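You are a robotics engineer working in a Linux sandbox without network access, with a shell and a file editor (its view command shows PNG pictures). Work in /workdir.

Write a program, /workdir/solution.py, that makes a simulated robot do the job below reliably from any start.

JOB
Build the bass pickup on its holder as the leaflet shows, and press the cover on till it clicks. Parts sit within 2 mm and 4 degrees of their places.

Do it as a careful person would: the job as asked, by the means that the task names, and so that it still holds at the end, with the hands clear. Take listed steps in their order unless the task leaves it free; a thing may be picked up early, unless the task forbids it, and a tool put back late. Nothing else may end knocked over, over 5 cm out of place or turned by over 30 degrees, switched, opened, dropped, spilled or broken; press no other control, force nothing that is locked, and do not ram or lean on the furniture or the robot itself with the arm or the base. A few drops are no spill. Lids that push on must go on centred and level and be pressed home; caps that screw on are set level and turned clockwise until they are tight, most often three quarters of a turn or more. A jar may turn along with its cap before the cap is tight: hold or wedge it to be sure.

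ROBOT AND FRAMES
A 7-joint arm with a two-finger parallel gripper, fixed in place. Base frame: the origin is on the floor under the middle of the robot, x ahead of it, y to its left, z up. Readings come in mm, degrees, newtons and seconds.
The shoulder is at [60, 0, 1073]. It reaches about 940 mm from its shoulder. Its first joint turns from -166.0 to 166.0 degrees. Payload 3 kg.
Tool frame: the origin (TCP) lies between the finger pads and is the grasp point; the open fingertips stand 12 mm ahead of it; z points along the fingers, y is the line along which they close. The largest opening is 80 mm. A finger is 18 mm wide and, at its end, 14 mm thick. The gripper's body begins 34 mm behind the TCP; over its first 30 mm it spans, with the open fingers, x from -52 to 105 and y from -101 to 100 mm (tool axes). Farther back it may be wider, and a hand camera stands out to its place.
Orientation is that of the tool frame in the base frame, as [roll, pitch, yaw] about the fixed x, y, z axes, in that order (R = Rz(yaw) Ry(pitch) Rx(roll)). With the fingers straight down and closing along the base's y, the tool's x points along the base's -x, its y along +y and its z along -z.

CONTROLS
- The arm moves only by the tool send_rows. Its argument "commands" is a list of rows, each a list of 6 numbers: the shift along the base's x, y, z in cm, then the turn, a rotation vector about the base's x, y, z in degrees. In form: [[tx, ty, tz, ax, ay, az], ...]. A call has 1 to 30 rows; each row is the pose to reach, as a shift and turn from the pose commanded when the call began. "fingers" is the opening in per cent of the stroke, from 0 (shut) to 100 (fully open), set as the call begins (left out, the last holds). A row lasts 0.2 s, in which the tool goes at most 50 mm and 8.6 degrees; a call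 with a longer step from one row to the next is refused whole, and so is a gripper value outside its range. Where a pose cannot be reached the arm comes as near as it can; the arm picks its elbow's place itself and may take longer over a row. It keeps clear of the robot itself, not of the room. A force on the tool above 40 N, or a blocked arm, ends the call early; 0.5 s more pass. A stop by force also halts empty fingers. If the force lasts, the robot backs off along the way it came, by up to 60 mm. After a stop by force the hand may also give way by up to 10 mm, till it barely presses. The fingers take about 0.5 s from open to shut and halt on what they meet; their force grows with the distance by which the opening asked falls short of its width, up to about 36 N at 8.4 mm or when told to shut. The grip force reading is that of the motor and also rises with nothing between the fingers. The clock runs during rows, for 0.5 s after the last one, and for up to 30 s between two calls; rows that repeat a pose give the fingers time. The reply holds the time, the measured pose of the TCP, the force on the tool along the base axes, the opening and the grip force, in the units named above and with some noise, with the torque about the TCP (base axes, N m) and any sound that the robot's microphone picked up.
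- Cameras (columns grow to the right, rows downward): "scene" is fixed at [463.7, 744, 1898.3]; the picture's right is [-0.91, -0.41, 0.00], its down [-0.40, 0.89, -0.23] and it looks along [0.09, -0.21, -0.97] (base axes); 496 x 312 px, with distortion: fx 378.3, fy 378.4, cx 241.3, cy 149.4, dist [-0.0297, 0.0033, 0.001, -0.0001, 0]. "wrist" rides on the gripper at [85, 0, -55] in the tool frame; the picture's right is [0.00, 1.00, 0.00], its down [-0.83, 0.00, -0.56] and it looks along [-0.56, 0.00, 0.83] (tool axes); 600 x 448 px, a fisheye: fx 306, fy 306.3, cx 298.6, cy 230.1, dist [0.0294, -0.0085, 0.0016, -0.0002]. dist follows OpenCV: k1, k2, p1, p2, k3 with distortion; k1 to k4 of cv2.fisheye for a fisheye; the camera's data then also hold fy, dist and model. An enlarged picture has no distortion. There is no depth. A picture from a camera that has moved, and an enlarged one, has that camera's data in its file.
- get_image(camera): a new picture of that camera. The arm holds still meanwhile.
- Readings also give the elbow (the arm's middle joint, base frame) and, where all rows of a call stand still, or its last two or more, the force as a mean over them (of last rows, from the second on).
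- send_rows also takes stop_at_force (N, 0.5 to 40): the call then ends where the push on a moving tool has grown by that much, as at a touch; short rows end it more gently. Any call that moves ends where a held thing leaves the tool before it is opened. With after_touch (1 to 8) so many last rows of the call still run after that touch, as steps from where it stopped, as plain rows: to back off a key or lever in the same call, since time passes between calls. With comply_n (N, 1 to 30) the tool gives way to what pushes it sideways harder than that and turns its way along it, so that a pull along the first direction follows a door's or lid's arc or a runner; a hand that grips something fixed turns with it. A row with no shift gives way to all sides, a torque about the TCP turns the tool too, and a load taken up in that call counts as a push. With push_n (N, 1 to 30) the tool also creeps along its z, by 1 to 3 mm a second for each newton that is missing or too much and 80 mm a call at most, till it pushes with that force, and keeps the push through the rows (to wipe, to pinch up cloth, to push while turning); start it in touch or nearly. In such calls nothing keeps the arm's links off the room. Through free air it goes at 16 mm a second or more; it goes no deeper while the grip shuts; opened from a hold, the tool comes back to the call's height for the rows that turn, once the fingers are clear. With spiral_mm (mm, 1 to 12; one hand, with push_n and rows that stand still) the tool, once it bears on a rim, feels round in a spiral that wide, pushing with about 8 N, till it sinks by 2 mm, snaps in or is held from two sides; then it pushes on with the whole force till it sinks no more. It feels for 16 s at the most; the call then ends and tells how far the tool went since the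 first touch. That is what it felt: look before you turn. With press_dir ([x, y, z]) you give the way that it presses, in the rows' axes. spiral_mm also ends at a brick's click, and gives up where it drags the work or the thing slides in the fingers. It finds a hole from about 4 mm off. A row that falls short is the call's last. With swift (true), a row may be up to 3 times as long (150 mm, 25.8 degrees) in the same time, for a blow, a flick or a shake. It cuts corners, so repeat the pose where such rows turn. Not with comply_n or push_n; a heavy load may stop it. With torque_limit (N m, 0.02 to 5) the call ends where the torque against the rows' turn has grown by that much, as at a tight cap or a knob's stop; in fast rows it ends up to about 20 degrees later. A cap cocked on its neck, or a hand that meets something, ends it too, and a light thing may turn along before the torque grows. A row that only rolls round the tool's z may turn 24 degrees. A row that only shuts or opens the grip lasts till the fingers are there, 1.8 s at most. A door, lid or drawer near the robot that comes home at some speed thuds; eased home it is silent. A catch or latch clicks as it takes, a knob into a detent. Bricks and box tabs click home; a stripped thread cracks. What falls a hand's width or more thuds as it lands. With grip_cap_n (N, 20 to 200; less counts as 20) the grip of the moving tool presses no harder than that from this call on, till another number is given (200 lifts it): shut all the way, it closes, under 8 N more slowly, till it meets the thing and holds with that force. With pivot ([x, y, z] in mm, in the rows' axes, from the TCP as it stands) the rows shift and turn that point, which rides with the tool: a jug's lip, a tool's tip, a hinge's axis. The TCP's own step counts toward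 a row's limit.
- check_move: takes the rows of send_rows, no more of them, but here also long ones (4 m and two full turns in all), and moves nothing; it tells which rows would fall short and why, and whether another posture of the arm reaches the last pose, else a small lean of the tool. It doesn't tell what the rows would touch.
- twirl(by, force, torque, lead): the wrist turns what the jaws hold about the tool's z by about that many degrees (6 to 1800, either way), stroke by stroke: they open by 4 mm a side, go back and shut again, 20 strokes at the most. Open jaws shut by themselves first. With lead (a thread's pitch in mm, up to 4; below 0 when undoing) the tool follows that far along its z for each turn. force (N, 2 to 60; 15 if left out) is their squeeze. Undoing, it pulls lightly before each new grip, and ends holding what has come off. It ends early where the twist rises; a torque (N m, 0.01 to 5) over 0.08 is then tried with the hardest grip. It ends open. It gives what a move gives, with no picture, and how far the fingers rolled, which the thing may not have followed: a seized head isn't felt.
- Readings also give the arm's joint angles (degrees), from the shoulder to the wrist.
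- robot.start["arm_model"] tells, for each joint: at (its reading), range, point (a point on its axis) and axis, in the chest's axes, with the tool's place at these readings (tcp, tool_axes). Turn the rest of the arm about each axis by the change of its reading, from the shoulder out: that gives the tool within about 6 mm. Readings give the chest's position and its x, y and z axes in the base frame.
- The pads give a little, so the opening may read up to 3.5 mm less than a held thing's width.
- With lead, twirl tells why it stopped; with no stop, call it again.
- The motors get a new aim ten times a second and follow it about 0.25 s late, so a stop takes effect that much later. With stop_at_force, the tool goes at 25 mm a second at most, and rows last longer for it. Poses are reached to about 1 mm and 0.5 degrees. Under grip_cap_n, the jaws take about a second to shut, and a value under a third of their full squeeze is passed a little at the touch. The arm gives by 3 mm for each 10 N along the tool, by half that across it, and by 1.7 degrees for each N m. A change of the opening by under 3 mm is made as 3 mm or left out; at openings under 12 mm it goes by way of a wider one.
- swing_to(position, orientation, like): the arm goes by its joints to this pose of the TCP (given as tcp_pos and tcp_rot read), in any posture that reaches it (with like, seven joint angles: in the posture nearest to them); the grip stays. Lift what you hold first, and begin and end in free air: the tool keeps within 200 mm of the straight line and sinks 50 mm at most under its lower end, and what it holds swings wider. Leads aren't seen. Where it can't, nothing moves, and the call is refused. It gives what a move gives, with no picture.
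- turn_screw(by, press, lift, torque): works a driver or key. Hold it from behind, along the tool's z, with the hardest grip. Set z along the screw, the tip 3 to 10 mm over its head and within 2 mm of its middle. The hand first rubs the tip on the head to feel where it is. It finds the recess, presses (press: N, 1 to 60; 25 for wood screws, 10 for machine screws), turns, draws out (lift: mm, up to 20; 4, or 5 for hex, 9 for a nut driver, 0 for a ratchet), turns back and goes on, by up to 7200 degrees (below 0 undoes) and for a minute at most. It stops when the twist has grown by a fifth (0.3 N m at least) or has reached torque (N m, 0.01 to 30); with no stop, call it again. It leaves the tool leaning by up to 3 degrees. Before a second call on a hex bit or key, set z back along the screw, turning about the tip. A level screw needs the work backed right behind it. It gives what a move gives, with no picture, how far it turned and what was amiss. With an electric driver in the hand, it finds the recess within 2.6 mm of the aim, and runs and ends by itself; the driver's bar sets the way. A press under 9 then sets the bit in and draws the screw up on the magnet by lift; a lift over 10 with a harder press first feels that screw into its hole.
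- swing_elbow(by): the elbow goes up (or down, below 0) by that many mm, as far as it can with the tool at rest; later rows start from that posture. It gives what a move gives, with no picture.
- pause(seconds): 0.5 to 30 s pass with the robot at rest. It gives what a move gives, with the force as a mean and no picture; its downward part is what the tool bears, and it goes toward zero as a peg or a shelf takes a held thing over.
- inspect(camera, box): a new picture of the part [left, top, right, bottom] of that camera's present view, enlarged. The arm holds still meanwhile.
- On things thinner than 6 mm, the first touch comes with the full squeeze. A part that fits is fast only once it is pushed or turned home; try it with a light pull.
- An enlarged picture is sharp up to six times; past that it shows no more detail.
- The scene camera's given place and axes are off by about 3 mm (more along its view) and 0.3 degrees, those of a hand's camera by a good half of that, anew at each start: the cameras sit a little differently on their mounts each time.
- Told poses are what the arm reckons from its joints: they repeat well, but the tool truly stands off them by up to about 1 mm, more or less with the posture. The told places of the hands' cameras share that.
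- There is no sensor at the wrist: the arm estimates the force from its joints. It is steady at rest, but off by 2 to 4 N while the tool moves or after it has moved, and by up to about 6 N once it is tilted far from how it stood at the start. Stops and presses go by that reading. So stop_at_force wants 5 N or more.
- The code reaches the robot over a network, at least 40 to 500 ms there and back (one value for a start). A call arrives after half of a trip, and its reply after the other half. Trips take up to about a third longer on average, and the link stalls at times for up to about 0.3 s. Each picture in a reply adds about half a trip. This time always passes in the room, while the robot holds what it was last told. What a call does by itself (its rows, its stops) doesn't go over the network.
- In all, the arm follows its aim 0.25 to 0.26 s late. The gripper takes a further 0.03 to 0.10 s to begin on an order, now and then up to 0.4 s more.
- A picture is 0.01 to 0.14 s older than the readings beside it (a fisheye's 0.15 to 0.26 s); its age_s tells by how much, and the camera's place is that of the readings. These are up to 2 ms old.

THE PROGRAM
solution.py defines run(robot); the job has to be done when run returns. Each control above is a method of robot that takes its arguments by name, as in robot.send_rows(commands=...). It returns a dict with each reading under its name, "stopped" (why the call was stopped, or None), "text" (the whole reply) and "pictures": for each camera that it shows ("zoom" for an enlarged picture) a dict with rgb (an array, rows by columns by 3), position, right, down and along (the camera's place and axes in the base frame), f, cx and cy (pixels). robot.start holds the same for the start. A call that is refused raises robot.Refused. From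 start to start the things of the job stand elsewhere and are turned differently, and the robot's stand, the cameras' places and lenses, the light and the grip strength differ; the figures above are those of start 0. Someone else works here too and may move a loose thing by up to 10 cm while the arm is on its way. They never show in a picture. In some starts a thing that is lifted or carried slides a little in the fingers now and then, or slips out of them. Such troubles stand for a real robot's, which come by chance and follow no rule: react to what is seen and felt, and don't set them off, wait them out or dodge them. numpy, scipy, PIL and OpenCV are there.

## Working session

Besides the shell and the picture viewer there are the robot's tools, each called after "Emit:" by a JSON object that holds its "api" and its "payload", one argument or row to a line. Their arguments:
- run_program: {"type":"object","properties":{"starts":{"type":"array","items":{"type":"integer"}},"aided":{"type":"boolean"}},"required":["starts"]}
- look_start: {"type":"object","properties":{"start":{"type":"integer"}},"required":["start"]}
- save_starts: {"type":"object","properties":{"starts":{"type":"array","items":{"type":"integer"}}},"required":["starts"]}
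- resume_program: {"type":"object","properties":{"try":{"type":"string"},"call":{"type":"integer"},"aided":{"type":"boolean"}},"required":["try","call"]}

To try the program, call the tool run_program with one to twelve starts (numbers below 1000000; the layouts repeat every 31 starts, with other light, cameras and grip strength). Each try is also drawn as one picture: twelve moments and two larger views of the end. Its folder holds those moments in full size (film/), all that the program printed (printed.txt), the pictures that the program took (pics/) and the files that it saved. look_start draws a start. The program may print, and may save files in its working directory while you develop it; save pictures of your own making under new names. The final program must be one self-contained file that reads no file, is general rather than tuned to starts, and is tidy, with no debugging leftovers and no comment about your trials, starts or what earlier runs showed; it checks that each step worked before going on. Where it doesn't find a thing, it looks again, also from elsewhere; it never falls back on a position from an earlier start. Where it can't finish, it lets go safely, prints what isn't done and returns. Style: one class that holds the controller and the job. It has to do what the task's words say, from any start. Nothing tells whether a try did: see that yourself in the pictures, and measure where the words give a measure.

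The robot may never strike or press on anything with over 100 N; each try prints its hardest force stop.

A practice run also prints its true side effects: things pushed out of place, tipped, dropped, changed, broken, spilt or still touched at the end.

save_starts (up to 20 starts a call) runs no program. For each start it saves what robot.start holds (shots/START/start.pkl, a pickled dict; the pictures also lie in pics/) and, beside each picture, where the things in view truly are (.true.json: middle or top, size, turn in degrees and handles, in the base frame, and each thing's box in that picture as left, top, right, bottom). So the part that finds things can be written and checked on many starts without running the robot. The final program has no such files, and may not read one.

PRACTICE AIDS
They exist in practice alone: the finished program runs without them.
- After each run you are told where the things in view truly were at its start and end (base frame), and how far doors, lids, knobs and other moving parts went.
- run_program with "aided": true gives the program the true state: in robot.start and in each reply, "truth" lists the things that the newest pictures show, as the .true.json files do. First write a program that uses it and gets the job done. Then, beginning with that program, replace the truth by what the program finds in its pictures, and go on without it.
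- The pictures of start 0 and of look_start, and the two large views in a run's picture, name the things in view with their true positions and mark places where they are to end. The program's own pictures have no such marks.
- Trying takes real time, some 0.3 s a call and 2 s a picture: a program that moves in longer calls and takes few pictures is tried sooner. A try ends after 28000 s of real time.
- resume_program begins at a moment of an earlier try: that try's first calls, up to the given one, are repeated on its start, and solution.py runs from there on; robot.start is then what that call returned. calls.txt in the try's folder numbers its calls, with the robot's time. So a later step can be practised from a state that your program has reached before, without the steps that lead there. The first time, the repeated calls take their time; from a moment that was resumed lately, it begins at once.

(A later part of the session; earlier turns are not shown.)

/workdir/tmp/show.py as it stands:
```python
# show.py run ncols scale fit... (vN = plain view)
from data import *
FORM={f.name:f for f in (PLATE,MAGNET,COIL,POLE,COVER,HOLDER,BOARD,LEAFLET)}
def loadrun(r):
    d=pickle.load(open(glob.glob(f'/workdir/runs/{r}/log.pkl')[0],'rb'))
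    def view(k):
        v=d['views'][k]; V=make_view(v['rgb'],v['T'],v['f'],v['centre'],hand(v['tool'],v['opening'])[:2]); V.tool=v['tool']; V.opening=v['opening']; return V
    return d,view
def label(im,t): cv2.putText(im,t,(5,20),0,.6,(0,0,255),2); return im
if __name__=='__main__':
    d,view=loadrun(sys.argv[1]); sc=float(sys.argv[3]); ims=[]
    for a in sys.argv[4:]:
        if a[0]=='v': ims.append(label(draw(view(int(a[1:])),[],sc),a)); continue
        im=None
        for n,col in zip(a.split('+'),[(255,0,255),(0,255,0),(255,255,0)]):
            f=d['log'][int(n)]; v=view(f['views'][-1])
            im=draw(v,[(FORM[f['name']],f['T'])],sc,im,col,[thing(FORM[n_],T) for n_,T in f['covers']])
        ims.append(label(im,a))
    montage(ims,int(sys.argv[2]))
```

Emit:
{"api": "run_program", "payload": {
  "starts": [3,21,11,17]
}}

```text
start 3: the program ran to its end; ended at 648 s after 470 calls; force stops 0; side effects: none; picture: runs/017_start3/film.png
truly, at the start (base frame, mm): pickup baseplate middle [311.0, 563.0, 919.0], turned 24.0 degrees; bar magnet middle [492.0, 537.0, 903.0], turned -176.0 degrees; wound coil middle [622.0, 491.0, 907.0], turned -22.0 degrees; pole piece middle [616.0, 403.0, 909.0], turned -10.0 degrees; pole piece middle [558.0, 438.0, 909.0], turned -63.0 degrees; pole piece middle [413.0, 328.0, 909.0], turned 110.0 degrees; pole piece middle [472.0, 343.0, 909.0], turned 115.0 degrees; pickup cover middle [723.0, 366.0, 912.0], turned 172.0 degrees; leaflet middle [455.0, 208.0, 1033.0], turned 180.0 degrees; pickup parts board middle [326.0, 468.0, 908.0], turned -174.0 degrees
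truly, at the end (base frame, mm): pickup baseplate middle [465.0, 461.0, 930.0], turned 0.0 degrees; bar magnet middle [466.0, 462.0, 927.0], turned 180.0 degrees; wound coil middle [465.0, 461.0, 937.0], turned 0.0 degrees; pole piece middle [494.0, 461.0, 940.0], turned 9.0 degrees; pole piece middle [439.0, 355.0, 905.0], turned -138.0 degrees; pole piece middle [437.0, 461.0, 940.0], turned 164.0 degrees; pole piece middle [456.0, 461.0, 940.0], turned 175.0 degrees; pickup cover middle [723.0, 366.0, 912.0], turned 172.0 degrees; leaflet middle [455.0, 208.0, 1033.0], turned 180.0 degrees; pickup parts board middle [326.0, 468.0, 908.0], turned -174.0 degrees; fret spacing card middle [849.0, 451.0, 902.0], turned 118.0 degrees; blue bar clamp pad middle [554.0, 609.0, 747.0], slid to -0.0 (shut 0.0, open 25.0); blue bar clamp handle middle [459.0, 609.0, 747.0], turned to -0.0 degrees (shut 0.0, open 360.0); blue bar clamp jaw middle [515.0, 609.0, 734.0], slid to 0.0 (shut 0.0, open 420.0); outer handscrew handle middle [845.0, 273.0, 926.0], turned to -0.0 degrees (shut 0.0, open 360.0); blue masking tape roll middle [922.0, 298.0, 971.0], turned 180.0 degrees
truly, parts that move: blue bar clamp handle turns from 0 (shut) to 360 (open) degrees: -0 at the start, -0 to -0 on the way, -0 at the end; blue bar clamp jaw slides from 0 (shut) to 420 (open) mm: 0 at the start, 0 to 0 on the way, 0 at the end; blue bar clamp pad slides from 0 (shut) to 25 (open) mm: -0 at the start, -0 to -0 on the way, -0 at the end; grey bar clamp handle turns from 0 (shut) to 360 (open) degrees: 0 at the start, 0 to 0 on the way, 0 at the end; grey bar clamp jaw slides from 0 (shut) to 420 (open) mm: 0 at the start, 0 to 0 on the way, 0 at the end; outer handscrew handle turns from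 0 (shut) to 360 (open) degrees: -0 at the start, -0 to -0 on the way, -0 at the end; handscrew jaw turns from -12 (shut) to 38 (open) degrees: -0 at the start, -0 to -0 on the way, -0 at the end
249 put_down pole piece
467 put_down pole piece
483 Trying again: the pole piece cannot be reached.
502 Trying again: the pole piece is not where it was.
518 Trying again: the pole piece cannot be reached.
545 Trying again: the pole piece is not where it was.
571 Trying again: the pole piece is not where it was.
589 Trying again: the pole piece cannot be reached.
606 Trying again: the pole piece cannot be reached.
622 Trying again: the pole piece cannot be reached.
647 Trying again: the pole piece cannot be reached.
  ~~~~~~~~^^^^^^^
  File "program.py", line 1373, in run
    PickupBuilder(robot).build()
    ~~~~~~~~~~~~~~~~~~~~~~~~~~^^
  File "program.py", line 1366, in build
    raise RuntimeError(troubled or f"the {ORDER[count].name} does not go into its seat")
RuntimeError: the pole piece cannot be reached

647 built 6 real 843s cpu 98s views 100

start 21: the program ran to its end; ended at 327 s after 242 calls; force stops 0; side effects: pu cover is still touched; picture: runs/017_start21/film.png
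truly, at the start (base frame, mm): pickup baseplate middle [343.0, 456.0, 925.0], turned 83.0 degrees; bar magnet middle [429.0, 553.0, 903.0], turned -66.0 degrees; wound coil middle [601.0, 414.0, 907.0], turned -94.0 degrees; pole piece middle [625.0, 350.0, 909.0], turned -46.0 degrees; pole piece middle [437.0, 410.0, 909.0], turned -31.0 degrees; pole piece middle [367.0, 322.0, 909.0], turned -178.0 degrees; pole piece middle [479.0, 565.0, 909.0], turned -84.0 degrees; pickup cover middle [590.0, 524.0, 912.0], turned -106.0 degrees; pickup parts board middle [329.0, 480.0, 908.0], turned 174.0 degrees; leaflet middle [455.0, 208.0, 1033.0], turned 180.0 degrees
truly, at the end (base frame, mm): pickup baseplate middle [466.0, 462.0, 930.0], turned 0.0 degrees; wound coil middle [466.0, 463.0, 937.0], turned 0.0 degrees; pole piece middle [494.0, 463.0, 940.0], turned -146.0 degrees; pole piece middle [438.0, 463.0, 940.0], turned -110.0 degrees; pole piece middle [457.0, 462.0, 940.0], turned 122.0 degrees; pole piece middle [476.0, 463.0, 940.0], turned -21.0 degrees; pickup cover middle [466.0, 462.0, 936.0], turned 180.0 degrees; pickup parts board middle [329.0, 480.0, 908.0], turned 174.0 degrees; leaflet middle [455.0, 208.0, 1033.0], turned 180.0 degrees; blue bar clamp handle middle [459.0, 609.0, 747.0], turned to -0.0 degrees (shut 0.0, open 360.0); blue bar clamp pad middle [554.0, 609.0, 747.0], slid to -0.0 (shut 0.0, open 25.0); blue bar clamp jaw middle [515.0, 609.0, 734.0], slid to 0.0 (shut 0.0, open 420.0); blue bar clamp middle [640.0, 609.0, 734.0], turned 180.0 degrees; fret spacing card middle [849.0, 451.0, 902.0], turned 118.0 degrees; grey bar clamp handle middle [439.0, 619.0, 608.0], turned to 0.0 degrees (shut 0.0, open 360.0);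 grey bar clamp pad middle [534.0, 619.0, 608.0], slid to 0.0 (shut 0.0, open 25.0)
truly, parts that move: blue bar clamp handle turns from 0 (shut) to 360 (open) degrees: -0 at the start, -0 to -0 on the way, -0 at the end; blue bar clamp jaw slides from 0 (shut) to 420 (open) mm: 0 at the start, 0 to 0 on the way, 0 at the end; blue bar clamp pad slides from 0 (shut) to 25 (open) mm: -0 at the start, -0 to -0 on the way, -0 at the end; grey bar clamp handle turns from 0 (shut) to 360 (open) degrees: 0 at the start, 0 to 0 on the way, 0 at the end; grey bar clamp jaw slides from 0 (shut) to 420 (open) mm: 0 at the start, 0 to 0 on the way, 0 at the end; grey bar clamp pad slides from 0 (shut) to 25 (open) mm: 0 at the start, 0 to 0 on the way, 0 at the end; outer handscrew handle turns from 0 (shut) to 360 (open) degrees: -0 at the start, -0 to -0 on the way, -0 at the end; handscrew jaw turns from -12 (shut) to 38 (open) degrees: -0 at the start, -0 to -0 on the way, -0 at the end
run
    PickupBuilder(robot).build()
    ~~~~~~~~~~~~~~~~~~~~~~~~~~^^
  File "program.py", line 1367, in build
    self.press_cover()
    ~~~~~~~~~~~~~~~~^^
  File "program.py", line 1320, in press_cover
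    raise InterruptedError("the cover did not click")
InterruptedError: the cover did not click

327 built 8 real 449s cpu 50s views 47

start 11: the program ran to its end; ended at 586 s after 348 calls; force stops 0; side effects: none; picture: runs/017_start11/film.png
truly, at the start (base frame, mm): pickup baseplate middle [326.0, 449.0, 925.0], turned 136.0 degrees; bar magnet middle [434.0, 588.0, 903.0], turned -68.0 degrees; wound coil middle [680.0, 437.0, 907.0], turned -26.0 degrees; pole piece middle [442.0, 390.0, 909.0], turned 17.0 degrees; pole piece middle [593.0, 450.0, 909.0], turned 142.0 degrees; pole piece middle [614.0, 377.0, 909.0], turned 112.0 degrees; pole piece middle [558.0, 568.0, 909.0], turned 124.0 degrees; pickup cover middle [759.0, 543.0, 912.0], turned 119.0 degrees; leaflet middle [505.0, 258.0, 1033.0], turned 180.0 degrees; pickup parts board middle [350.0, 499.0, 908.0], turned 178.0 degrees
truly, at the end (base frame, mm): pickup baseplate middle [441.0, 436.0, 921.0], turned 94.0 degrees; bar magnet middle [443.0, 436.0, 918.0], turned -86.0 degrees; wound coil middle [418.0, 440.0, 922.0], turned -119.0 degrees; pole piece middle [499.0, 465.0, 907.0], turned 89.0 degrees; pole piece middle [516.0, 440.0, 905.0], turned 150.0 degrees; pickup cover middle [760.0, 539.0, 912.0], turned 122.0 degrees; leaflet middle [505.0, 258.0, 1033.0], turned 180.0 degrees; fret spacing card middle [899.0, 501.0, 902.0], turned 118.0 degrees; pickup parts board middle [349.0, 498.0, 908.0], turned 177.0 degrees; blue bar clamp pad middle [604.0, 659.0, 747.0], slid to -0.0 (shut 0.0, open 25.0); blue bar clamp jaw middle [565.0, 659.0, 734.0], slid to 0.0 (shut 0.0, open 420.0); blue bar clamp handle middle [509.0, 659.0, 747.0],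 turned to -0.0 degrees (shut 0.0, open 360.0); blue bar clamp middle [690.0, 659.0, 734.0], turned 180.0 degrees; blue pencil middle [1007.0, 454.0, 906.0], turned 108.0 degrees; wooden handscrew clamp middle [1014.0, 367.0, 925.0], turned 117.0 degrees; grey bar clamp pad middle [584.0, 669.0, 608.0], slid to 0.0 (shut 0.0, open 25.0)
truly, parts that move: blue bar clamp handle turns from 0 (shut) to 360 (open) degrees: -0 at the start, -0 to -0 on the way, -0 at the end; blue bar clamp jaw slides from 0 (shut) to 420 (open) mm: 0 at the start, 0 to 0 on the way, 0 at the end; blue bar clamp pad slides from 0 (shut) to 25 (open) mm: -0 at the start, -0 to -0 on the way, -0 at the end; grey bar clamp handle turns from 0 (shut) to 360 (open) degrees: 0 at the start, 0 to 0 on the way, 0 at the end; grey bar clamp pad slides from 0 (shut) to 25 (open) mm: 0 at the start, 0 to 0 on the way, 0 at the end; grey bar clamp jaw slides from 0 (shut) to 420 (open) mm: 0 at the start, 0 to 0 on the way, 0 at the end; outer handscrew handle turns from 0 (shut) to 360 (open) degrees: -0 at the start, -0 to -0 on the way, -0 at the end; handscrew jaw turns from -12 (shut) to 38 (open) degrees: -0 at the start, -0 to -0 on the way, -0 at the end
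314 drag cover [-105.2  -76.4    0. ] p 50
344 Trying again: the cover is not where it was.
368 drag cover [-105.2  -76.4    0. ] p 50
386 Trying again: the arm was stopped: stopped in row 10: the arm was blocked (forearm on something outside); the 
404 drag cover [-105.2  -76.4    0. ] p 50
428 Trying again: the arm was stopped: stopped in row 18: the arm was blocked (forearm on something outside); the 
453 drag cover [-105.2  -76.4    0. ] p 50
483 Trying again: the cover is not where it was.
502 drag cover [-105.2  -76.4    0. ] p 50
536 Trying again: the cover is not where it was.
559 drag cover [-105.2  -76.4    0. ] p 50
586 Trying again: the cover is not where it was.
     ~~~~~~~~^^^^^^^
  File "program.py", line 1373, in run
    PickupBuilder(robot).build()
    ~~~~~~~~~~~~~~~~~~~~~~~~~~^^
  File "program.py", line 1366, in build
    raise RuntimeError(troubled or f"the {ORDER[count].name} does not go into its seat")
RuntimeError: the cover is not where it was

586 built 7 real 695s cpu 105s views 72

start 17: the program ran to its end; ended at 533 s after 379 calls; force stops 0; side effects: pu cover is still touched; picture: runs/017_start17/film.png
truly, at the start (base frame, mm): pickup baseplate middle [522.0, 524.0, 917.0], turned 134.0 degrees; bar magnet middle [515.0, 311.0, 903.0], turned -137.0 degrees; wound coil middle [157.0, 596.0, 907.0], turned -41.0 degrees; pole piece middle [387.0, 584.0, 909.0], turned -46.0 degrees; pole piece middle [450.0, 545.0, 909.0], turned -119.0 degrees; pole piece middle [440.0, 594.0, 909.0], turned 159.0 degrees; pole piece middle [470.0, 430.0, 909.0], turned -72.0 degrees; pickup cover middle [308.0, 612.0, 912.0], turned -6.0 degrees; pickup parts board middle [511.0, 391.0, 908.0], turned -45.0 degrees
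truly, at the end (base frame, mm): pickup baseplate middle [405.0, 498.0, 930.0], turned 135.0 degrees; wound coil middle [405.0, 498.0, 937.0], turned -44.0 degrees; pole piece middle [412.0, 491.0, 940.0], turned -152.0 degrees; pole piece middle [426.0, 478.0, 940.0], turned -104.0 degrees; pole piece middle [385.0, 518.0, 940.0], turned -165.0 degrees; pole piece middle [398.0, 504.0, 940.0], turned -58.0 degrees; pickup cover middle [405.0, 498.0, 936.0], turned -44.0 degrees; pickup parts board middle [511.0, 391.0, 908.0], turned -45.0 degrees; leaflet middle [514.0, 737.0, 1033.0], turned -49.0 degrees; blue bar clamp middle [177.0, 516.0, 734.0], turned -45.0 degrees; fret spacing card middle [142.0, 776.0, 902.0], turned -107.0 degrees; outer handscrew handle middle [270.0, 899.0, 926.0], turned to -0.0 degrees (shut 0.0, open 360.0)
truly, parts that move: blue bar clamp handle turns from 0 (shut) to 360 (open) degrees: -0 at the start, -0 to -0 on the way, -0 at the end; blue bar clamp jaw slides from 0 (shut) to 420 (open) mm: 0 at the start, 0 to 0 on the way, 0 at the end; blue bar clamp pad slides from 0 (shut) to 25 (open) mm: -0 at the start, -0 to -0 on the way, -0 at the end; grey bar clamp handle turns from 0 (shut) to 360 (open) degrees: 0 at the start, 0 to 0 on the way, 0 at the end; grey bar clamp jaw slides from 0 (shut) to 420 (open) mm: 0 at the start, 0 to 0 on the way, 0 at the end; grey bar clamp pad slides from 0 (shut) to 25 (open) mm: 0 at the start, 0 to 0 on the way, 0 at the end; outer handscrew handle turns from 0 (shut) to 360 (open) degrees: -0 at the start, -0 to -0 on the way, -0 at the end
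51 put_down baseplate
128 put_down magnet
383 put_down pole piece
run
    PickupBuilder(robot).build()
    ~~~~~~~~~~~~~~~~~~~~~~~~~~^^
  File "program.py", line 1367, in build
    self.press_cover()
    ~~~~~~~~~~~~~~~~^^
  File "program.py", line 1320, in press_cover
    raise InterruptedError("the cover did not click")
InterruptedError: the cover did not click

533 built 8 real 681s cpu 75s views 64
```

```bash
cd /workdir; grep -v swing runs/017_start21/log.txt | cut -c1-170 | head -120
```

```text
7 fixtures ['[465.1 463.2 900.1 h-0.1 t0.0]', '[329.2 480.4 900.0 h173.9 t0.0]', '[456.5 306.2 900.1 h179.6 t60.0]'] [0.3 0.3 3.9]
19 survey v3 cove[589.8 523.8 900.0 h73.7 t0.1]0.54 pole[437.2 410.3 900.0 h-0.0 t0.0]0.60 pole[367.3 322.6 900.0 h-0.0 t0.0]0.60 pole[479.4 565.0 900.0 h-0.0 t0.0]0.59 p
19 plan st1 baseplate ('[345.5 478.1 933.0 h-97.0 t170.0]', 'w', 16.9, 'p', 10, 1.8, 26.9)
27  fit#0 rest base v[7] 0.56 [342.9 458.6 916.3 h83.1 t0.1] d [-2.3 -0.1 -0.8  0.   0.1  0. ] 1s
27 plan st2 baseplate ('[340.3 437.1 932.2 h-96.9 t170.1]', 'w', 16.9, 'p', 10, 1.2, 26.9)
33   feel left 0.0 F [-0.6  0.7 -0.2]
34  fit#1 rest base v[7, 8] 0.47 [342.9 458.6 916.8 h-97.0 t0.0] d [ 0.  -0.1  0.6  0.  -0.1 -0.1] 1s
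36   feel left 0.1 F [-0.6  0.3 -0.1]
40 TOOK baseplate w 15.8
43  fit#2 held base v[9] 0.45 [465.1 490.6 949.6 h-179.9 t0.2] d [ 0.5 -0.3 -0.3 -0.   0.1  0.1] 1s
43  fit#3 _fit hold v[9] 0.50 [466.5 462.5 898.9 h-0.0 t0.1] d [-1.2 -0.3 -1.1 -0.1  0.1  0. ] 0s
47  fit#4 held base v[10] 0.49 [466.7 462.6 932.8 h-179.9 t0.3] d [ 0.2 -0.2 -0.2 -0.   0.  -0. ] 1s
47  fit#5 _fit hold v[9, 10] 0.47 [466.8 462.5 899.0 h-0.0 t0.2] d [-0.3 -0.1  0.1  0.   0.1  0. ] 0s
50   lined [-0.06, 0.07, 0.47, -0.03, -0.04, 0.09] calls 1
52   feel left 1.2 F [-0.5 -1.9  3.8]
57  fit#6 rest base v[11] 0.52 [467.9 462.6 920.6 h-180.0 t0.1] d [-1.2 -0.1 -0.4  0.  -0.3  0. ] 1s
57 SITS baseplate True
57 plan st3 magnet ('[429.7 552.7 915.1 h114.2 t160.0]', 'w', 12.5, 'p', 20, 0.7, 22.5)
61  fit#7 rest magn v[12] 0.83 [429.2 552.6 899.3 h114.2 t0.0] d [ 0.   0.5 -0.7 -0.  -0.  -0.1] 1s
61 plan st4 magnet ('[429.3 552.5 914.4 h114.2 t160.0]', 'w', 12.5, 'p', 20, 0.7, 22.5)
66   feel left 0.0 F [-0.6  0.   1.2]
67  fit#8 rest magn v[12, 13] 0.71 [429.2 552.6 899.5 h114.2 t0.0] d [ 0.  -0.   0.2 -0.  -0.1 -0. ] 1s
69   feel left -0.0 F [ 0.5 -0.1 -0.1]
72 TOOK magnet w 11.5
75  fit#9 held magn v[14] 0.79 [469.2 491.1 947.3 h179.9 t0.1] d [-1.1 -0.2  0.2  0.  -0.2 -0. ] 0s
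75  fit#10 _fit base v[14] 0.55 [466.8 462.2 920.6 h-180.0 t0.1] d [ 1.1  0.4  0.  -0.   0.  -0. ] 0s
79  fit#11 held magn v[15] 0.71 [467.1 462.8 931.3 h179.8 t0.1] d [-0.4 -0.1  0.1 -0.   0.1  0.1] 0s
79  fit#12 _fit base v[14, 15] 0.54 [466.9 462.5 921.5 h-179.9 t0.1] d [-0.1 -0.3  0.9 -0.1  0.1  0. ] 0s
85   lined [0.12, 0.02, -0.04, -0.03, 0.04, -0.14] calls 3
86   feel left 1.0 F [-0.7 -0.6  3.2]
91  fit#13 rest magn v[16] 0.74 [466.3 462.7 923.3 h180.0 t0.0] d [ 0.6 -0.2 -0.2  0.1 -0.  -0.1] 0s
91 SITS magnet True
91 plan st5 coil ('[600.8 413.3 915.1 h85.4 t160.0]', 'w', 25, 'p', 20, 0.9, 35)
95  fit#14 rest coil v[17] 0.58 [600.1 414.3 899.8 h85.6 t0.1] d [-0.5  0.7 -0.2 -0.  -0.   0.2] 1s
95 plan st6 coil ('[600.0 412.9 914.9 h85.6 t160.0]', 'w', 25, 'p', 20, 0.6, 35)
101   feel left 0.2 F [-1.5 -0.9  1.1]
102  fit#15 rest coil v[17, 18] 0.45 [599.9 414.1 899.2 h85.4 t0.1] d [-0.3  0.2 -0.6 -0.1  0.1 -0.2] 1s
104   feel left 0.3 F [-0.4 -0.4  0.1]
108 TOOK coil w 24.2
111  fit#16 held coil v[19] 0.59 [467.4 491.5 958.3 h179.9 t0.1] d [-0.9 -0.7  0.3  0.1  0.   0.1] 0s
111  fit#17 _fit base v[19] 0.57 [466.6 462.9 921.6 h-179.9 t0.1] d [ 0.2 -0.4  0.1  0.  -0.   0. ] 0s
115  fit#18 held coil v[20] 0.55 [466.2 462.5 942.1 h179.9 t0.2] d [ 0.3  0.3 -0.2 -0.1  0.1 -0. ] 0s
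115  fit#19 _fit base v[19, 20] 0.48 [466.8 462.9 921.4 h-179.8 t0.1] d [-0.2  0.1 -0.2  0.   0.   0.1] 0s
124   lined [0.19, -0.01, 0.21, 0.03, 0.11, 0.25] calls 5
126   feel left 1.1 F [-0.9 -0.6  3.5]
131  fit#20 rest coil v[21] 0.64 [467.2 463.1 929.9 h-179.7 t0.1] d [-0.4 -0.2  0.5  0.1  0.   0.1] 0s
131 SITS coil True
131 plan st7 pole piece ('[437.5 412.0 925.1 h-100.0 t160.0]', 'w', 9.5, 'p', 20, 1.0, 19.5)
136  fit#21 rest pole v[22] 0.79 [437.4 412.0 899.7 h0.3 t0.0] d [-1.7 -0.1 -0.3 -0.   0.   0.3] 1s
136 plan st8 pole piece ('[437.2 410.7 924.8 h-99.7 t160.0]', 'w', 9.5, 'p', 20, 0.9, 19.5)
143   feel left -0.1 F [-0.4  0.7 -0.1]
144  fit#22 rest pole v[22, 23] 0.57 [437.7 412.3 899.0 h-99.9 t0.0] d [-0.4  0.2 -0.7  0.  -0.  -0.2] 1s
146   feel left 0.0 F [0.5 1.  0.1]
149 TOOK pole piece w 8.1
152  fit#23 held pole v[24] 0.46 [438.2 491.1 963.1 h-179.6 t0.3] d [ 0.4 -0.3 -0.6  0.1  0.2 -0. ] 0s
152  fit#24 _fit coil v[24] 0.65 [466.9 463.0 930.1 h-179.7 t0.1] d [ 0.3  0.1  0.2 -0.  -0.  -0. ] 0s
156  fit#25 held pole v[25] 0.77 [438.3 462.9 948.7 h-179.6 t0.1] d [ 0.4 -0.2  0.5 -0.  -0.4  0. ] 0s
156  fit#26 _fit coil v[24, 25] 0.62 [466.9 463.0 930.1 h-179.7 t0.1] d [-0. -0.  0. -0. -0. -0.] 0s
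158   lined [0.07, 0.22, -0.18, -0.1, 0.1, 0.07] calls 1
161   feel left -0.1 F [-1.9 -0.8  2.4]
165  fit#27 rest pole v[26] 0.76 [438.3 463.0 929.6 h-179.7 t0.0] d [ 0.1 -0.1 -0.5  0.1 -0.  -0. ] 0s
165 SITS pole piece True
165 plan st9 pole piece ('[368.1 323.9 925.5 h-120.0 t152.0]', 'w', 9.5, 'p', 28, 0.7, 19.5)
170  fit#28 rest pole v[27] 0.66 [367.7 323.7 899.5 h-0.0 t0.0] d [-1.1 -0.2 -0.5 -0.  -0.  -0. ] 1s
170 plan st10 pole piece ('[368.5 325.0 925.0 h-120.0 t152.0]', 'w', 9.5, 'p', 28, 0.5, 19.5)
176   feel left -0.1 F [0.  1.1 0.3]
177  fit#29 rest pole v[27, 28] 0.59 [367.9 323.7 899.1 h-120.6 t0.0] d [-0.2  0.1 -0.3  0.  -0.  -0.6] 1s
178   feel left -0.2 F [-1.3  0.1  0.5]
182 TOOK pole piece w 7.8
185  fit#30 held pole v[29] 0.41 [456.7 491.2 963.9 h-179.6 t0.2] d [ 0.3 -0.3 -0.2  0.   0.1 -0. ] 0s
185  fit#31 _fit coil v[29] 0.62 [466.8 463.3 929.8 h-179.8 t0.1] d [ 0.1 -0.3 -0.3 -0.1  0.  -0.1] 0s
189  fit#32 held pole v[30] 0.76 [456.5 463.6 948.0 h-179.9 t0.1] d [ 0.4 -0.3  0.1  0.  -0.2  0. ] 0s
189  fit#33 _fit coil v[29, 30] 0.61 [467.0 463.2 929.3 h-179.9 t0.2] d [-0.2  0.1 -0.4 -0.1  0.  -0.1] 0s
192   lined [-0.19, 0.1, 0.12, 0.27, -0.13, -0.07] calls 2
195   feel left 1.3 F [-1.1 -1.1  4. ]
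200  fit#34 rest pole v[31] 0.87 [457.6 463.4 929.4 h-179.9 t0.0] d [-0.1 -0.2  0.1  0.2 -0.1 -0. ] 0s
200 SITS pole piece True
200 plan st11 pole piece ('[480.2 563.6 925.5 h120.0 t152.0]', 'w', 9.5, 'p', 28, 0.7, 19.5)
204  fit#35 rest pole v[32] 0.66 [479.4 565.0 899.6 h0.3 t0.0] d [-0.  -0.  -0.4 -0.   0.   0.3] 1s
204 plan st12 pole piece ('[480.2 563.6 925.2 h120.3 t152.0]', 'w', 9.5, 'p', 28, 0.5, 19.5)
210   feel left -0.1 F [ 0.1 -0.4  1.4]
211  fit#36 rest pole v[32, 33] 0.57 [479.4 564.6 898.8 h120.5 t0.1] d [-0.3  0.2 -0.8 -0.  -0.1  0.3] 1s
213   feel left 0.3 F [ 0.9 -0.6  1.1]
216 TOOK pole piece w 8.1
219  fit#37 held pole v[34] 0.45 [477.0 491.0 962.8 h-180.0 t0.4] d [-0.4 -0.2  0.2  0.  -0.1 -0. ] 0s
219  fit#38 _fit coil v[34] 0.67 [467.1 463.2 929.5 h179.9 t0.2] d [-0.1  0.   0.1 -0.   0.  -0.2] 0s
223  fit#39 held pole v[35] 0.75 [476.8 463.3 947.3 h-180.0 t0.4] d [-0.2 -0.3 -0.2  0.1  0.1 -0. ] 0s
223  fit#40 _fit coil v[34, 35] 0.65 [467.2 463.2 929.5 h179.9 t0.2] d [-0.1 -0.   0.1 -0.   0.  -0. ] 0s
225   lined [0.13, -0.25, 0.0, 0.13, 0.07, 0.11] calls 1
228   feel left 0.9 F [-0.9 -1.8  3.2]
232  fit#41 rest pole v[36] 0.86 [476.6 462.9 929.5 h179.8 t0.0] d [ 0.1  0.3 -0.   0.2 -0.1 -0. ] 0s
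232 SITS pole piece True
232 plan st13 pole piece ('[624.7 351.7 925.5 h-80.0 t152.0]', 'w', 9.5, 'p', 28, 0.8, 19.5)
237  fit#42 rest pole v[37] 0.71 [625.2 352.0 899.7 h-0.0 t0.0] d [-1.8  0.6 -0.3 -0.   0.  -0. ] 1s
237 plan st14 pole piece ('[624.9 353.6 925.2 h-80.0 t152.0]', 'w', 9.5, 'p', 28, 0.5, 19.5)
243   feel left -0.0 F [ 0.9  0.1 -0.4]
244  fit#43 rest pole v[37, 38] 0.74 [625.2 352.1 899.6 h-80.2 t0.0] d [-0.   0.  -0.1 -0.  -0.  -0.2] 1s
246   feel left -0.1 F [-0.7  0.6  0.8]
249 TOOK pole piece w 7.8
253  fit#44 held pole v[39] 0.53 [495.1 491.7 961.2 h179.9 t0.4] d [ 0.3 -0.4 -2.4  0.1 -0.5  0. ] 0s
253  fit#45 _fit coil v[39] 0.68 [466.8 463.4 929.2 h179.9 t0.3] d [ 0.4 -0.1 -0.3 -0.  -0.   0. ] 0s
257  fit#46 held pole v[40] 0.74 [495.1 463.6 948.3 h179.9 t0.2] d [ 0.4  0.1  0.8 -0.1  0.  -0. ] 0s
257  fit#47 _fit coil v[39, 40] 0.63 [466.8 463.4 929.3 h179.9 t0.3] d [ 0.  -0.   0.1 -0.  -0.   0. ] 0s
259   lined [0.03, 0.18, 0.08, -0.1, 0.05, 0.04] calls 1
262   feel left 0.1 F [-0.4 -0.6  2.2]
267  fit#48 rest pole v[41] 0.83 [495.0 463.3 929.4 h179.9 t0.0] d [ 0.3 -0.   0.   0.3 -0.1 -0. ] 0s
267 SITS pole piece True
267 plan st15 cover ('[589.9 524.5 922.4 h-106.3 t170.0]', 'w', 30.8, 'p', 10, 1.4, 40.8)
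273  fit#49 rest cove v[42] 0.59 [590.6 526.3 898.9 h74.0 t0.1] d [-2.6  0.1 -1.2 -0.1  0.1  0.3] 1s
273 plan st16 cover ('[590.7 526.9 921.2 h-106.0 t170.1]', 'w', 30.8, 'p', 10, 0.9, 40.8)
280   feel left 0.2 F [-0.1 -0.1  0.5]
281  fit#50 rest cove v[42, 43] 0.53 [590.5 526.2 899.0 h-106.0 t0.1] d [ 0.1 -0.   0.2 -0.  -0.  -0. ] 2s
283   feel left -0.2 F [ 0.  -0.6 -0.1]
286 TOOK cover w 29.8
290  fit#51 held cove v[44] 0.38 [466.1 491.5 964.0 h-179.9 t0.4] d [ 0.7 -0.4  0.2  0.1  0.1  0.1] 1s
290  fit#52 _fit coil v[44] 0.51 [467.0 463.0 929.6 h-179.9 t0.3] d [-0.2  0.4  0.3  0.  -0.   0.2] 0s
294  fit#53 held cove v[45] 0.43 [466.7 463.0 948.1 h-179.9 t0.4] d [-0.   0.2 -0.1 -0.1 -0.1  0. ] 1s
294  fit#54 _fit coil v[44, 45] 0.48 [467.0 463.0 929.7 h-179.9 t0.3] d [ 0.  -0.   0.1  0.   0.   0. ] 0s
298   lined [0.08, 0.22, -0.03, 0.15, 0.04, -0.03] calls 2
302   feel left 1.8 F [-1.  -1.2  4.2]
```

```bash
cd /workdir && tail -n +140 runs/017_start21/log.txt | cut -c1-250 | grep -A14 "SITS cover"; echo; grep -A10 "SITS cover" runs/017_start17/log.txt | cut -c1-250; tail -5 runs/017_start21/calls.txt | cut -c1-300; ls runs/017_start21
```

```text
306 SITS cover True
310   swing [466.9 463.1 989.9 h-179.9 t180.0] [ 49  16   0 109   0  54  49] off [-1.  1.] room [143. 142.]
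311   stop [467.3 463.5 960.4] F [-0.2 -1.4  2.2] w 13.0 stopped in row 17: the force on the tool changed by as much as was asked; the commanded po
315   feel left 18.5 F [-0.2 -1.4  2.2]
316   stop [466.7 462.8 959.5] F [-1.3 -2.9  4.8] w 13.0 stopped in row 20: the force on the tool changed by as much as was asked; the commanded po heard: snap
321   feel left 17.6 F [-1.3 -2.9  4.8]
322   stop [466.6 463.3 959.4] F [-0.7 -1.1  5. ] w 13.0 stopped in row 22: the force on the tool changed by as much as was asked; the commanded po
327   feel left 17.5 F [-0.7 -1.1  5. ]
Traceback (most recent call last):
  File "/workdir/tmp/wrap.py", line 64, in run
    try: G['run'](robot)
         ~~~~~~~~^^^^^^^
  File "program.py", line 1373, in run
    PickupBuilder(robot).build()
    ~~~~~~~~~~~~~~~~~~~~~~~~~~^^

513 SITS cover True
517   swing [404.5 497.5 989.4 h135.8 t180.0] [ 55  15   0 112   0  54 100] off [ 0. -0.] room [152. 151.]
518   stop [405.3 497.9 959.9] F [-0.5 -0.7  3.3] w 13.3 stopped in row 15: the force on the tool changed by as much as was asked; the commanded po
522   feel left 18.5 F [-0.5 -0.7  3.3]
523   stop [404.1 497.5 959. ] F [-1.6 -1.4  3.7] w 13.3 stopped in row 19: the force on the tool changed by as much as was asked; the commanded po heard: snap
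527   feel left 17.6 F [-1.6 -1.4  3.7]
528   stop [404.3 497.2 958.6] F [-2.  -1.9  4.2] w 13.6 stopped in row 22: the force on the tool changed by as much as was asked; the commanded po
533   feel left 17.2 F [-2.  -1.9  4.2]
Traceback (most recent call last):
  File "/workdir/tmp/wrap.py", line 64, in run
    try: G['run'](robot)
238 315.3 s send_rows
239 316.2 s send_rows
240 320.8 s send_rows
241 321.7 s send_rows
242 327.0 s send_rows
calls.txt
film
film.png
log.pkl
log.txt
pics
printed.txt
program.py
solution.py
```

```bash
cd /workdir && awk '$1>=190 && $1<=252' runs/017_start3/log.txt | grep -v swing | cut -c1-150; echo; awk '$1>=300 && $1<=430' runs/017_start11/log.txt | cut -c1-200
```

```text
191   lined [-0.28, 0.18, 0.65, 0.35, -0.12, -0.05] calls 7
191   stop [431.2 460.8 968.8] F [ 0.6 -1.3  4.5] w 8.2 stopped in row 5: the force on the tool changed by as much as was asked; the commanded pos
192   feel left 16.2 F [ 0.6 -1.3  4.5]
195  fit#29 held pole v[27] 0.24 [435.8 459.0 941.8 h0.1 t8.7] d [-2.3  0.1 -5.5 -0.   8.7  0. ] 0s
195  fit#30 _fit coil v[24, 27] 0.53 [466.2 460.5 929.8 h0.1 t0.1] d [-0.1  0.1 -0.2 -0.  -0.  -0.1] 0s
208   lined [0.24, 0.4, 0.84, 0.28, 0.01, 0.37] calls 7
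208   stop [432.1 461.  968.8] F [ 0.5 -0.7  3.9] w 8.2 stopped in row 4: the force on the tool changed by as much as was asked; the commanded pos
209   feel left 16.4 F [ 0.5 -0.7  3.9]
212  fit#31 held pole v[28] 0.24 [438.8 458.9 946.7 h-0.4 t0.5] d [-0.  0. -0. -0. -0.  0.] 0s
212  fit#32 _fit coil v[24, 28] 0.60 [466.1 460.6 929.5 h0.1 t0.0] d [-0.1  0.1 -0.3  0.  -0.   0. ] 0s
220   lined [0.14, 0.02, 1.03, 0.05, 0.02, 0.29] calls 4
220   stop [430.8 460.9 968.7] F [ 1.1 -0.2  3.3] w 8.2 stopped in row 4: the force on the tool changed by as much as was asked; the commanded pos
221   feel left 15.9 F [ 1.1 -0.2  3.3]
224  fit#33 held pole v[29] 0.36 [440.3 460.5 948.2 h-0.0 t0.5] d [ 3.   0.1  1.6  0.   0.4 -0. ] 0s
224  fit#34 _fit coil v[24, 29] 0.53 [466.0 460.6 929.3 h-0.0 t0.0] d [-0.1  0.  -0.3  0.1 -0.  -0.1] 0s
228   lined [-0.13, -0.1, 3.17, 0.28, -0.19, -0.08] calls 2
228   stop [427.2 461.8 968.7] F [ 0.3 -0.3  3.8] w 8.2 stopped in row 5: the force on the tool changed by as much as was asked; the commanded pos
230   feel left 17.6 F [ 0.3 -0.3  3.8]
233  fit#35 held pole v[30] 0.25 [440.9 459.9 946.4 h-0.0 t6.9] d [ 3.8  0.2 -1.5  0.  -7.1  0. ] 0s
233  fit#36 _fit coil v[24, 30] 0.50 [466.2 460.5 929.8 h0.0 t0.0] d [ 0.2 -0.2  0.5 -0.   0.   0. ] 0s
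245   lined [0.01, 0.28, 1.6, 0.11, 0.2, -0.29] calls 7
245   stop [429.3 459.  968.5] F [0.8 0.4 5.7] w 8.2 stopped in row 5: the force on the tool changed by as much as was asked; the commanded pos
246   feel left 22.5 F [0.8 0.4 5.7]
249 !! put_down pole piece

300  fit#46 held pole v[40] 0.86 [506.7 511.4 949.3 h0.3 t0.1] d [ 0.1 -0.2 -0.   0.  -0.  -0. ] 0s
300  fit#47 _fit coil v[39, 40] 0.62 [516.2 511.7 931.0 h0.3 t0.0] d [ 0.1  0.   0.   0.  -0.   0. ] 0s
302   lined [0.12, -0.19, 0.41, 0.07, 0.04, 0.08] calls 1
304   feel left 0.1 F [-1.1  0.   0.6]
309  fit#48 rest pole v[41] 0.82 [506.7 511.6 930.3 h0.3 t0.0] d [-0.  -0.1 -0.7 -0.   0.  -0. ] 0s
309 SITS pole piece True
309 plan st15 cover None
313   swing [710.7 503.5 1030.5 h40.0 t160.0] [  25   46   20   64  -17   52 -175] off [-0.  0.] room [32. 32.]
314  fit#49 rest cove v[42] 0.56 [759.1 543.7 898.5 h119.5 t0.0] d [ 0.8 -0.5 -1.6  0.   0.  -0. ] 1s
314 plan st16 cover None
314 !! drag cover [-105.2  -76.4    0. ] p 50
326   swing [682.6 380.1 1091.0 h2.2 t147.5] [  80   31  -53   97    3   40 -146] off [-3.  4.] room [103. 103.]
329   swing [755.5 543.7 966.3 h-0.4 t130.0] [  75   86  -78   56   53   38 -144] off [-0.  4.] room [24. 22.]
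332   feel left 8.8 F [-1.   0.1  0.8]
339 plan st17 cover ('[653.6 467.8 920.8 h-60.5 t170.0]', 'w', 30.8, 'p', 10, 1.2, 40.8)
343   swing [629.2 454.0 960.8 h-60.5 t170.0] [  84   70  -78   73   58   82 -104] off [-1.  5.] room [87. 82.]
344  fit#50 rest cove v[43] 0.06 [655.6 437.2 924.1 h0.3 t0.0] d [  27.   -13.4   25.6    0.    -0.  -119.3] 1s
344 !! Trying again: the cover is not where it was.
353   swing [560.7 451.2 1268.8 h105.0 t160.0] [ 79  33 -68  65  50  97  99] off [-0.  2.] room [133. 137.]
358 survey v44 cove[758.4 543.4 900.0 h119.6 t0.1]0.59
358 plan st19 cover None
367   swing [700.1 522.1 1030.5 h20.0 t160.0] [  73   65  -68   58   57   66 -179] off [-1.  5.] room [35. 32.]
368  fit#51 rest cove v[48] 0.56 [759.1 543.6 898.8 h119.5 t0.0] d [ 0.7 -0.1 -1.2 -0.   0.1 -0.1] 1s
368 plan st20 cover None
368 !! drag cover [-105.2  -76.4    0. ] p 50
379   swing [755.6 543.6 966.6 h-0.4 t130.0] [  75   86  -78   56   53   38 -144] off [-0.  5.] room [24. 22.]
382   feel left 11.1 F [-0.5 -0.3 -0.3]
383   stop [720.3 515.2 952.2] F [ 0.   0.4 -0.1] w 3.6 stopped in row 10: the arm was blocked (forearm on something outside); the commanded pose 
386 !! Trying again: the arm was stopped: stopped in row 10: the arm was blocked (forearm on something outside); the commanded pose is now the measured one.
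392   swing [389.0 410.7 1268.8 h75.0 t160.0] [ 123  -37  -55  112  -29   71 -181] off [-2.  1.] room [218. 220.]
398 survey v49 cove[758.5 544.2 900.0 h119.7 t0.0]0.56
398 plan st22 cover None
403   swing [711.0 504.2 1030.5 h40.0 t160.0] [  25   46   20   64  -17   52 -175] off [-0.  1.] room [31. 31.]
404  fit#52 rest cove v[53] 0.58 [758.9 543.6 898.6 h119.5 t0.0] d [-0.1 -0.8 -1.4  0.   0.  -0.2] 1s
404 plan st23 cover None
404 !! drag cover [-105.2  -76.4    0. ] p 50
417   swing [681.8 380.5 1089.1 h2.3 t147.7] [  80   31  -53   97    3   40 -146] off [-3.  4.] room [103. 103.]
419   swing [755.4 543.6 966.5 h-0.5 t130.0] [  75   86  -78   56   53   38 -145] off [-0.  4.] room [24. 23.]
420   stop [755.  544.5 938.1] F [-0.9 -0.2 -0.6] w 2.9 stopped in row 6: the force on the tool changed by as much as was asked; the commanded pos
423   feel left 5.6 F [-0.9 -0.2 -0.6]
424   stop [680.1 489.4 946.2] F [ 0.  -0.5 -0.3] w 2.9 stopped in row 18: the arm was blocked (forearm on something outside); the commanded pose 
428 !! Trying again: the arm was stopped: stopped in row 18: the arm was blocked (forearm on something outside); the commanded pose is now the measured one.
```

```bash
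cd /workdir && awk '$1>=130 && $1<=191' runs/017_start3/log.txt | grep -v swing | cut -c1-150; cd tmp; python show.py 017_start3 3 0.8 v23 v24 v25 v26 v27 v28
```

```text
130   feel left 2.1 F [ 0.3 -1.8  4.4]
136  fit#20 rest coil v[21] 0.60 [466.1 460.8 929.5 h-0.0 t0.1] d [ 0.2 -0.   1.2 -0.  -0.   0.2] 0s
136 SITS coil True
136 plan st7 pole piece ('[411.5 329.0 925.5 h-60.0 t152.0]', 'w', 9.5, 'p', 28, 0.7, 19.5)
141  fit#21 rest pole v[22] 0.81 [413.4 325.7 899.3 h-0.1 t0.0] d [ 2.2  0.  -0.7 -0.  -0.  -0.1] 1s
141 plan st8 pole piece ('[412.6 327.1 924.8 h-60.0 t152.0]', 'w', 9.5, 'p', 28, 0.5, 19.5)
148   feel left -0.1 F [ 0.2 -0.7  0.3]
149  fit#22 rest pole v[22, 23] 0.76 [413.3 325.8 899.1 h-60.1 t0.1] d [-0.1 -0.1 -0.2 -0.  -0.  -0.1] 1s
151   feel left -0.1 F [-0.5 -0.9  1.5]
154 TOOK pole piece w 8.0
157  fit#23 held pole v[24] 0.26 [436.8 432.5 964.2 h-0.1 t0.7] d [-1.6  0.   0.9 -0.  -0.5  0. ] 0s
157  fit#24 _fit coil v[24] 0.59 [466.4 460.5 929.9 h0.1 t0.1] d [ 0.3 -0.3  0.5 -0.   0.   0.1] 0s
161  fit#25 held pole v[25] 0.43 [441.3 460.6 950.0 h-0.1 t6.9] d [ 3.5  0.1  2.1 -0.  -6.7  0. ] 0s
161  fit#26 _fit coil v[24, 25] 0.57 [466.2 460.5 929.9 h0.1 t0.1] d [-0.2  0.  -0.1 -0.  -0.   0. ] 0s
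174   lined [-0.05, 0.52, -0.02, 0.11, -0.17, -0.05] calls 7
174   stop [434.9 460.8 968.6] F [-0.2 -2.   2.6] w 8.2 stopped in row 5: the force on the tool changed by as much as was asked; the commanded pos
175   feel left 11.8 F [-0.2 -2.   2.6]
178  fit#27 held pole v[26] 0.39 [441.7 460.1 949.5 h0.0 t1.1] d [ 3.7  0.   1.8  0.  -1.  -0. ] 0s
178  fit#28 _fit coil v[24, 26] 0.65 [466.2 460.4 930.0 h0.2 t0.1] d [ 0.  -0.   0.1 -0.  -0.   0.1] 0s
191   lined [-0.28, 0.18, 0.65, 0.35, -0.12, -0.05] calls 7
191   stop [431.2 460.8 968.8] F [ 0.6 -1.3  4.5] w 8.2 stopped in row 5: the force on the tool changed by as much as was asked; the commanded pos
```

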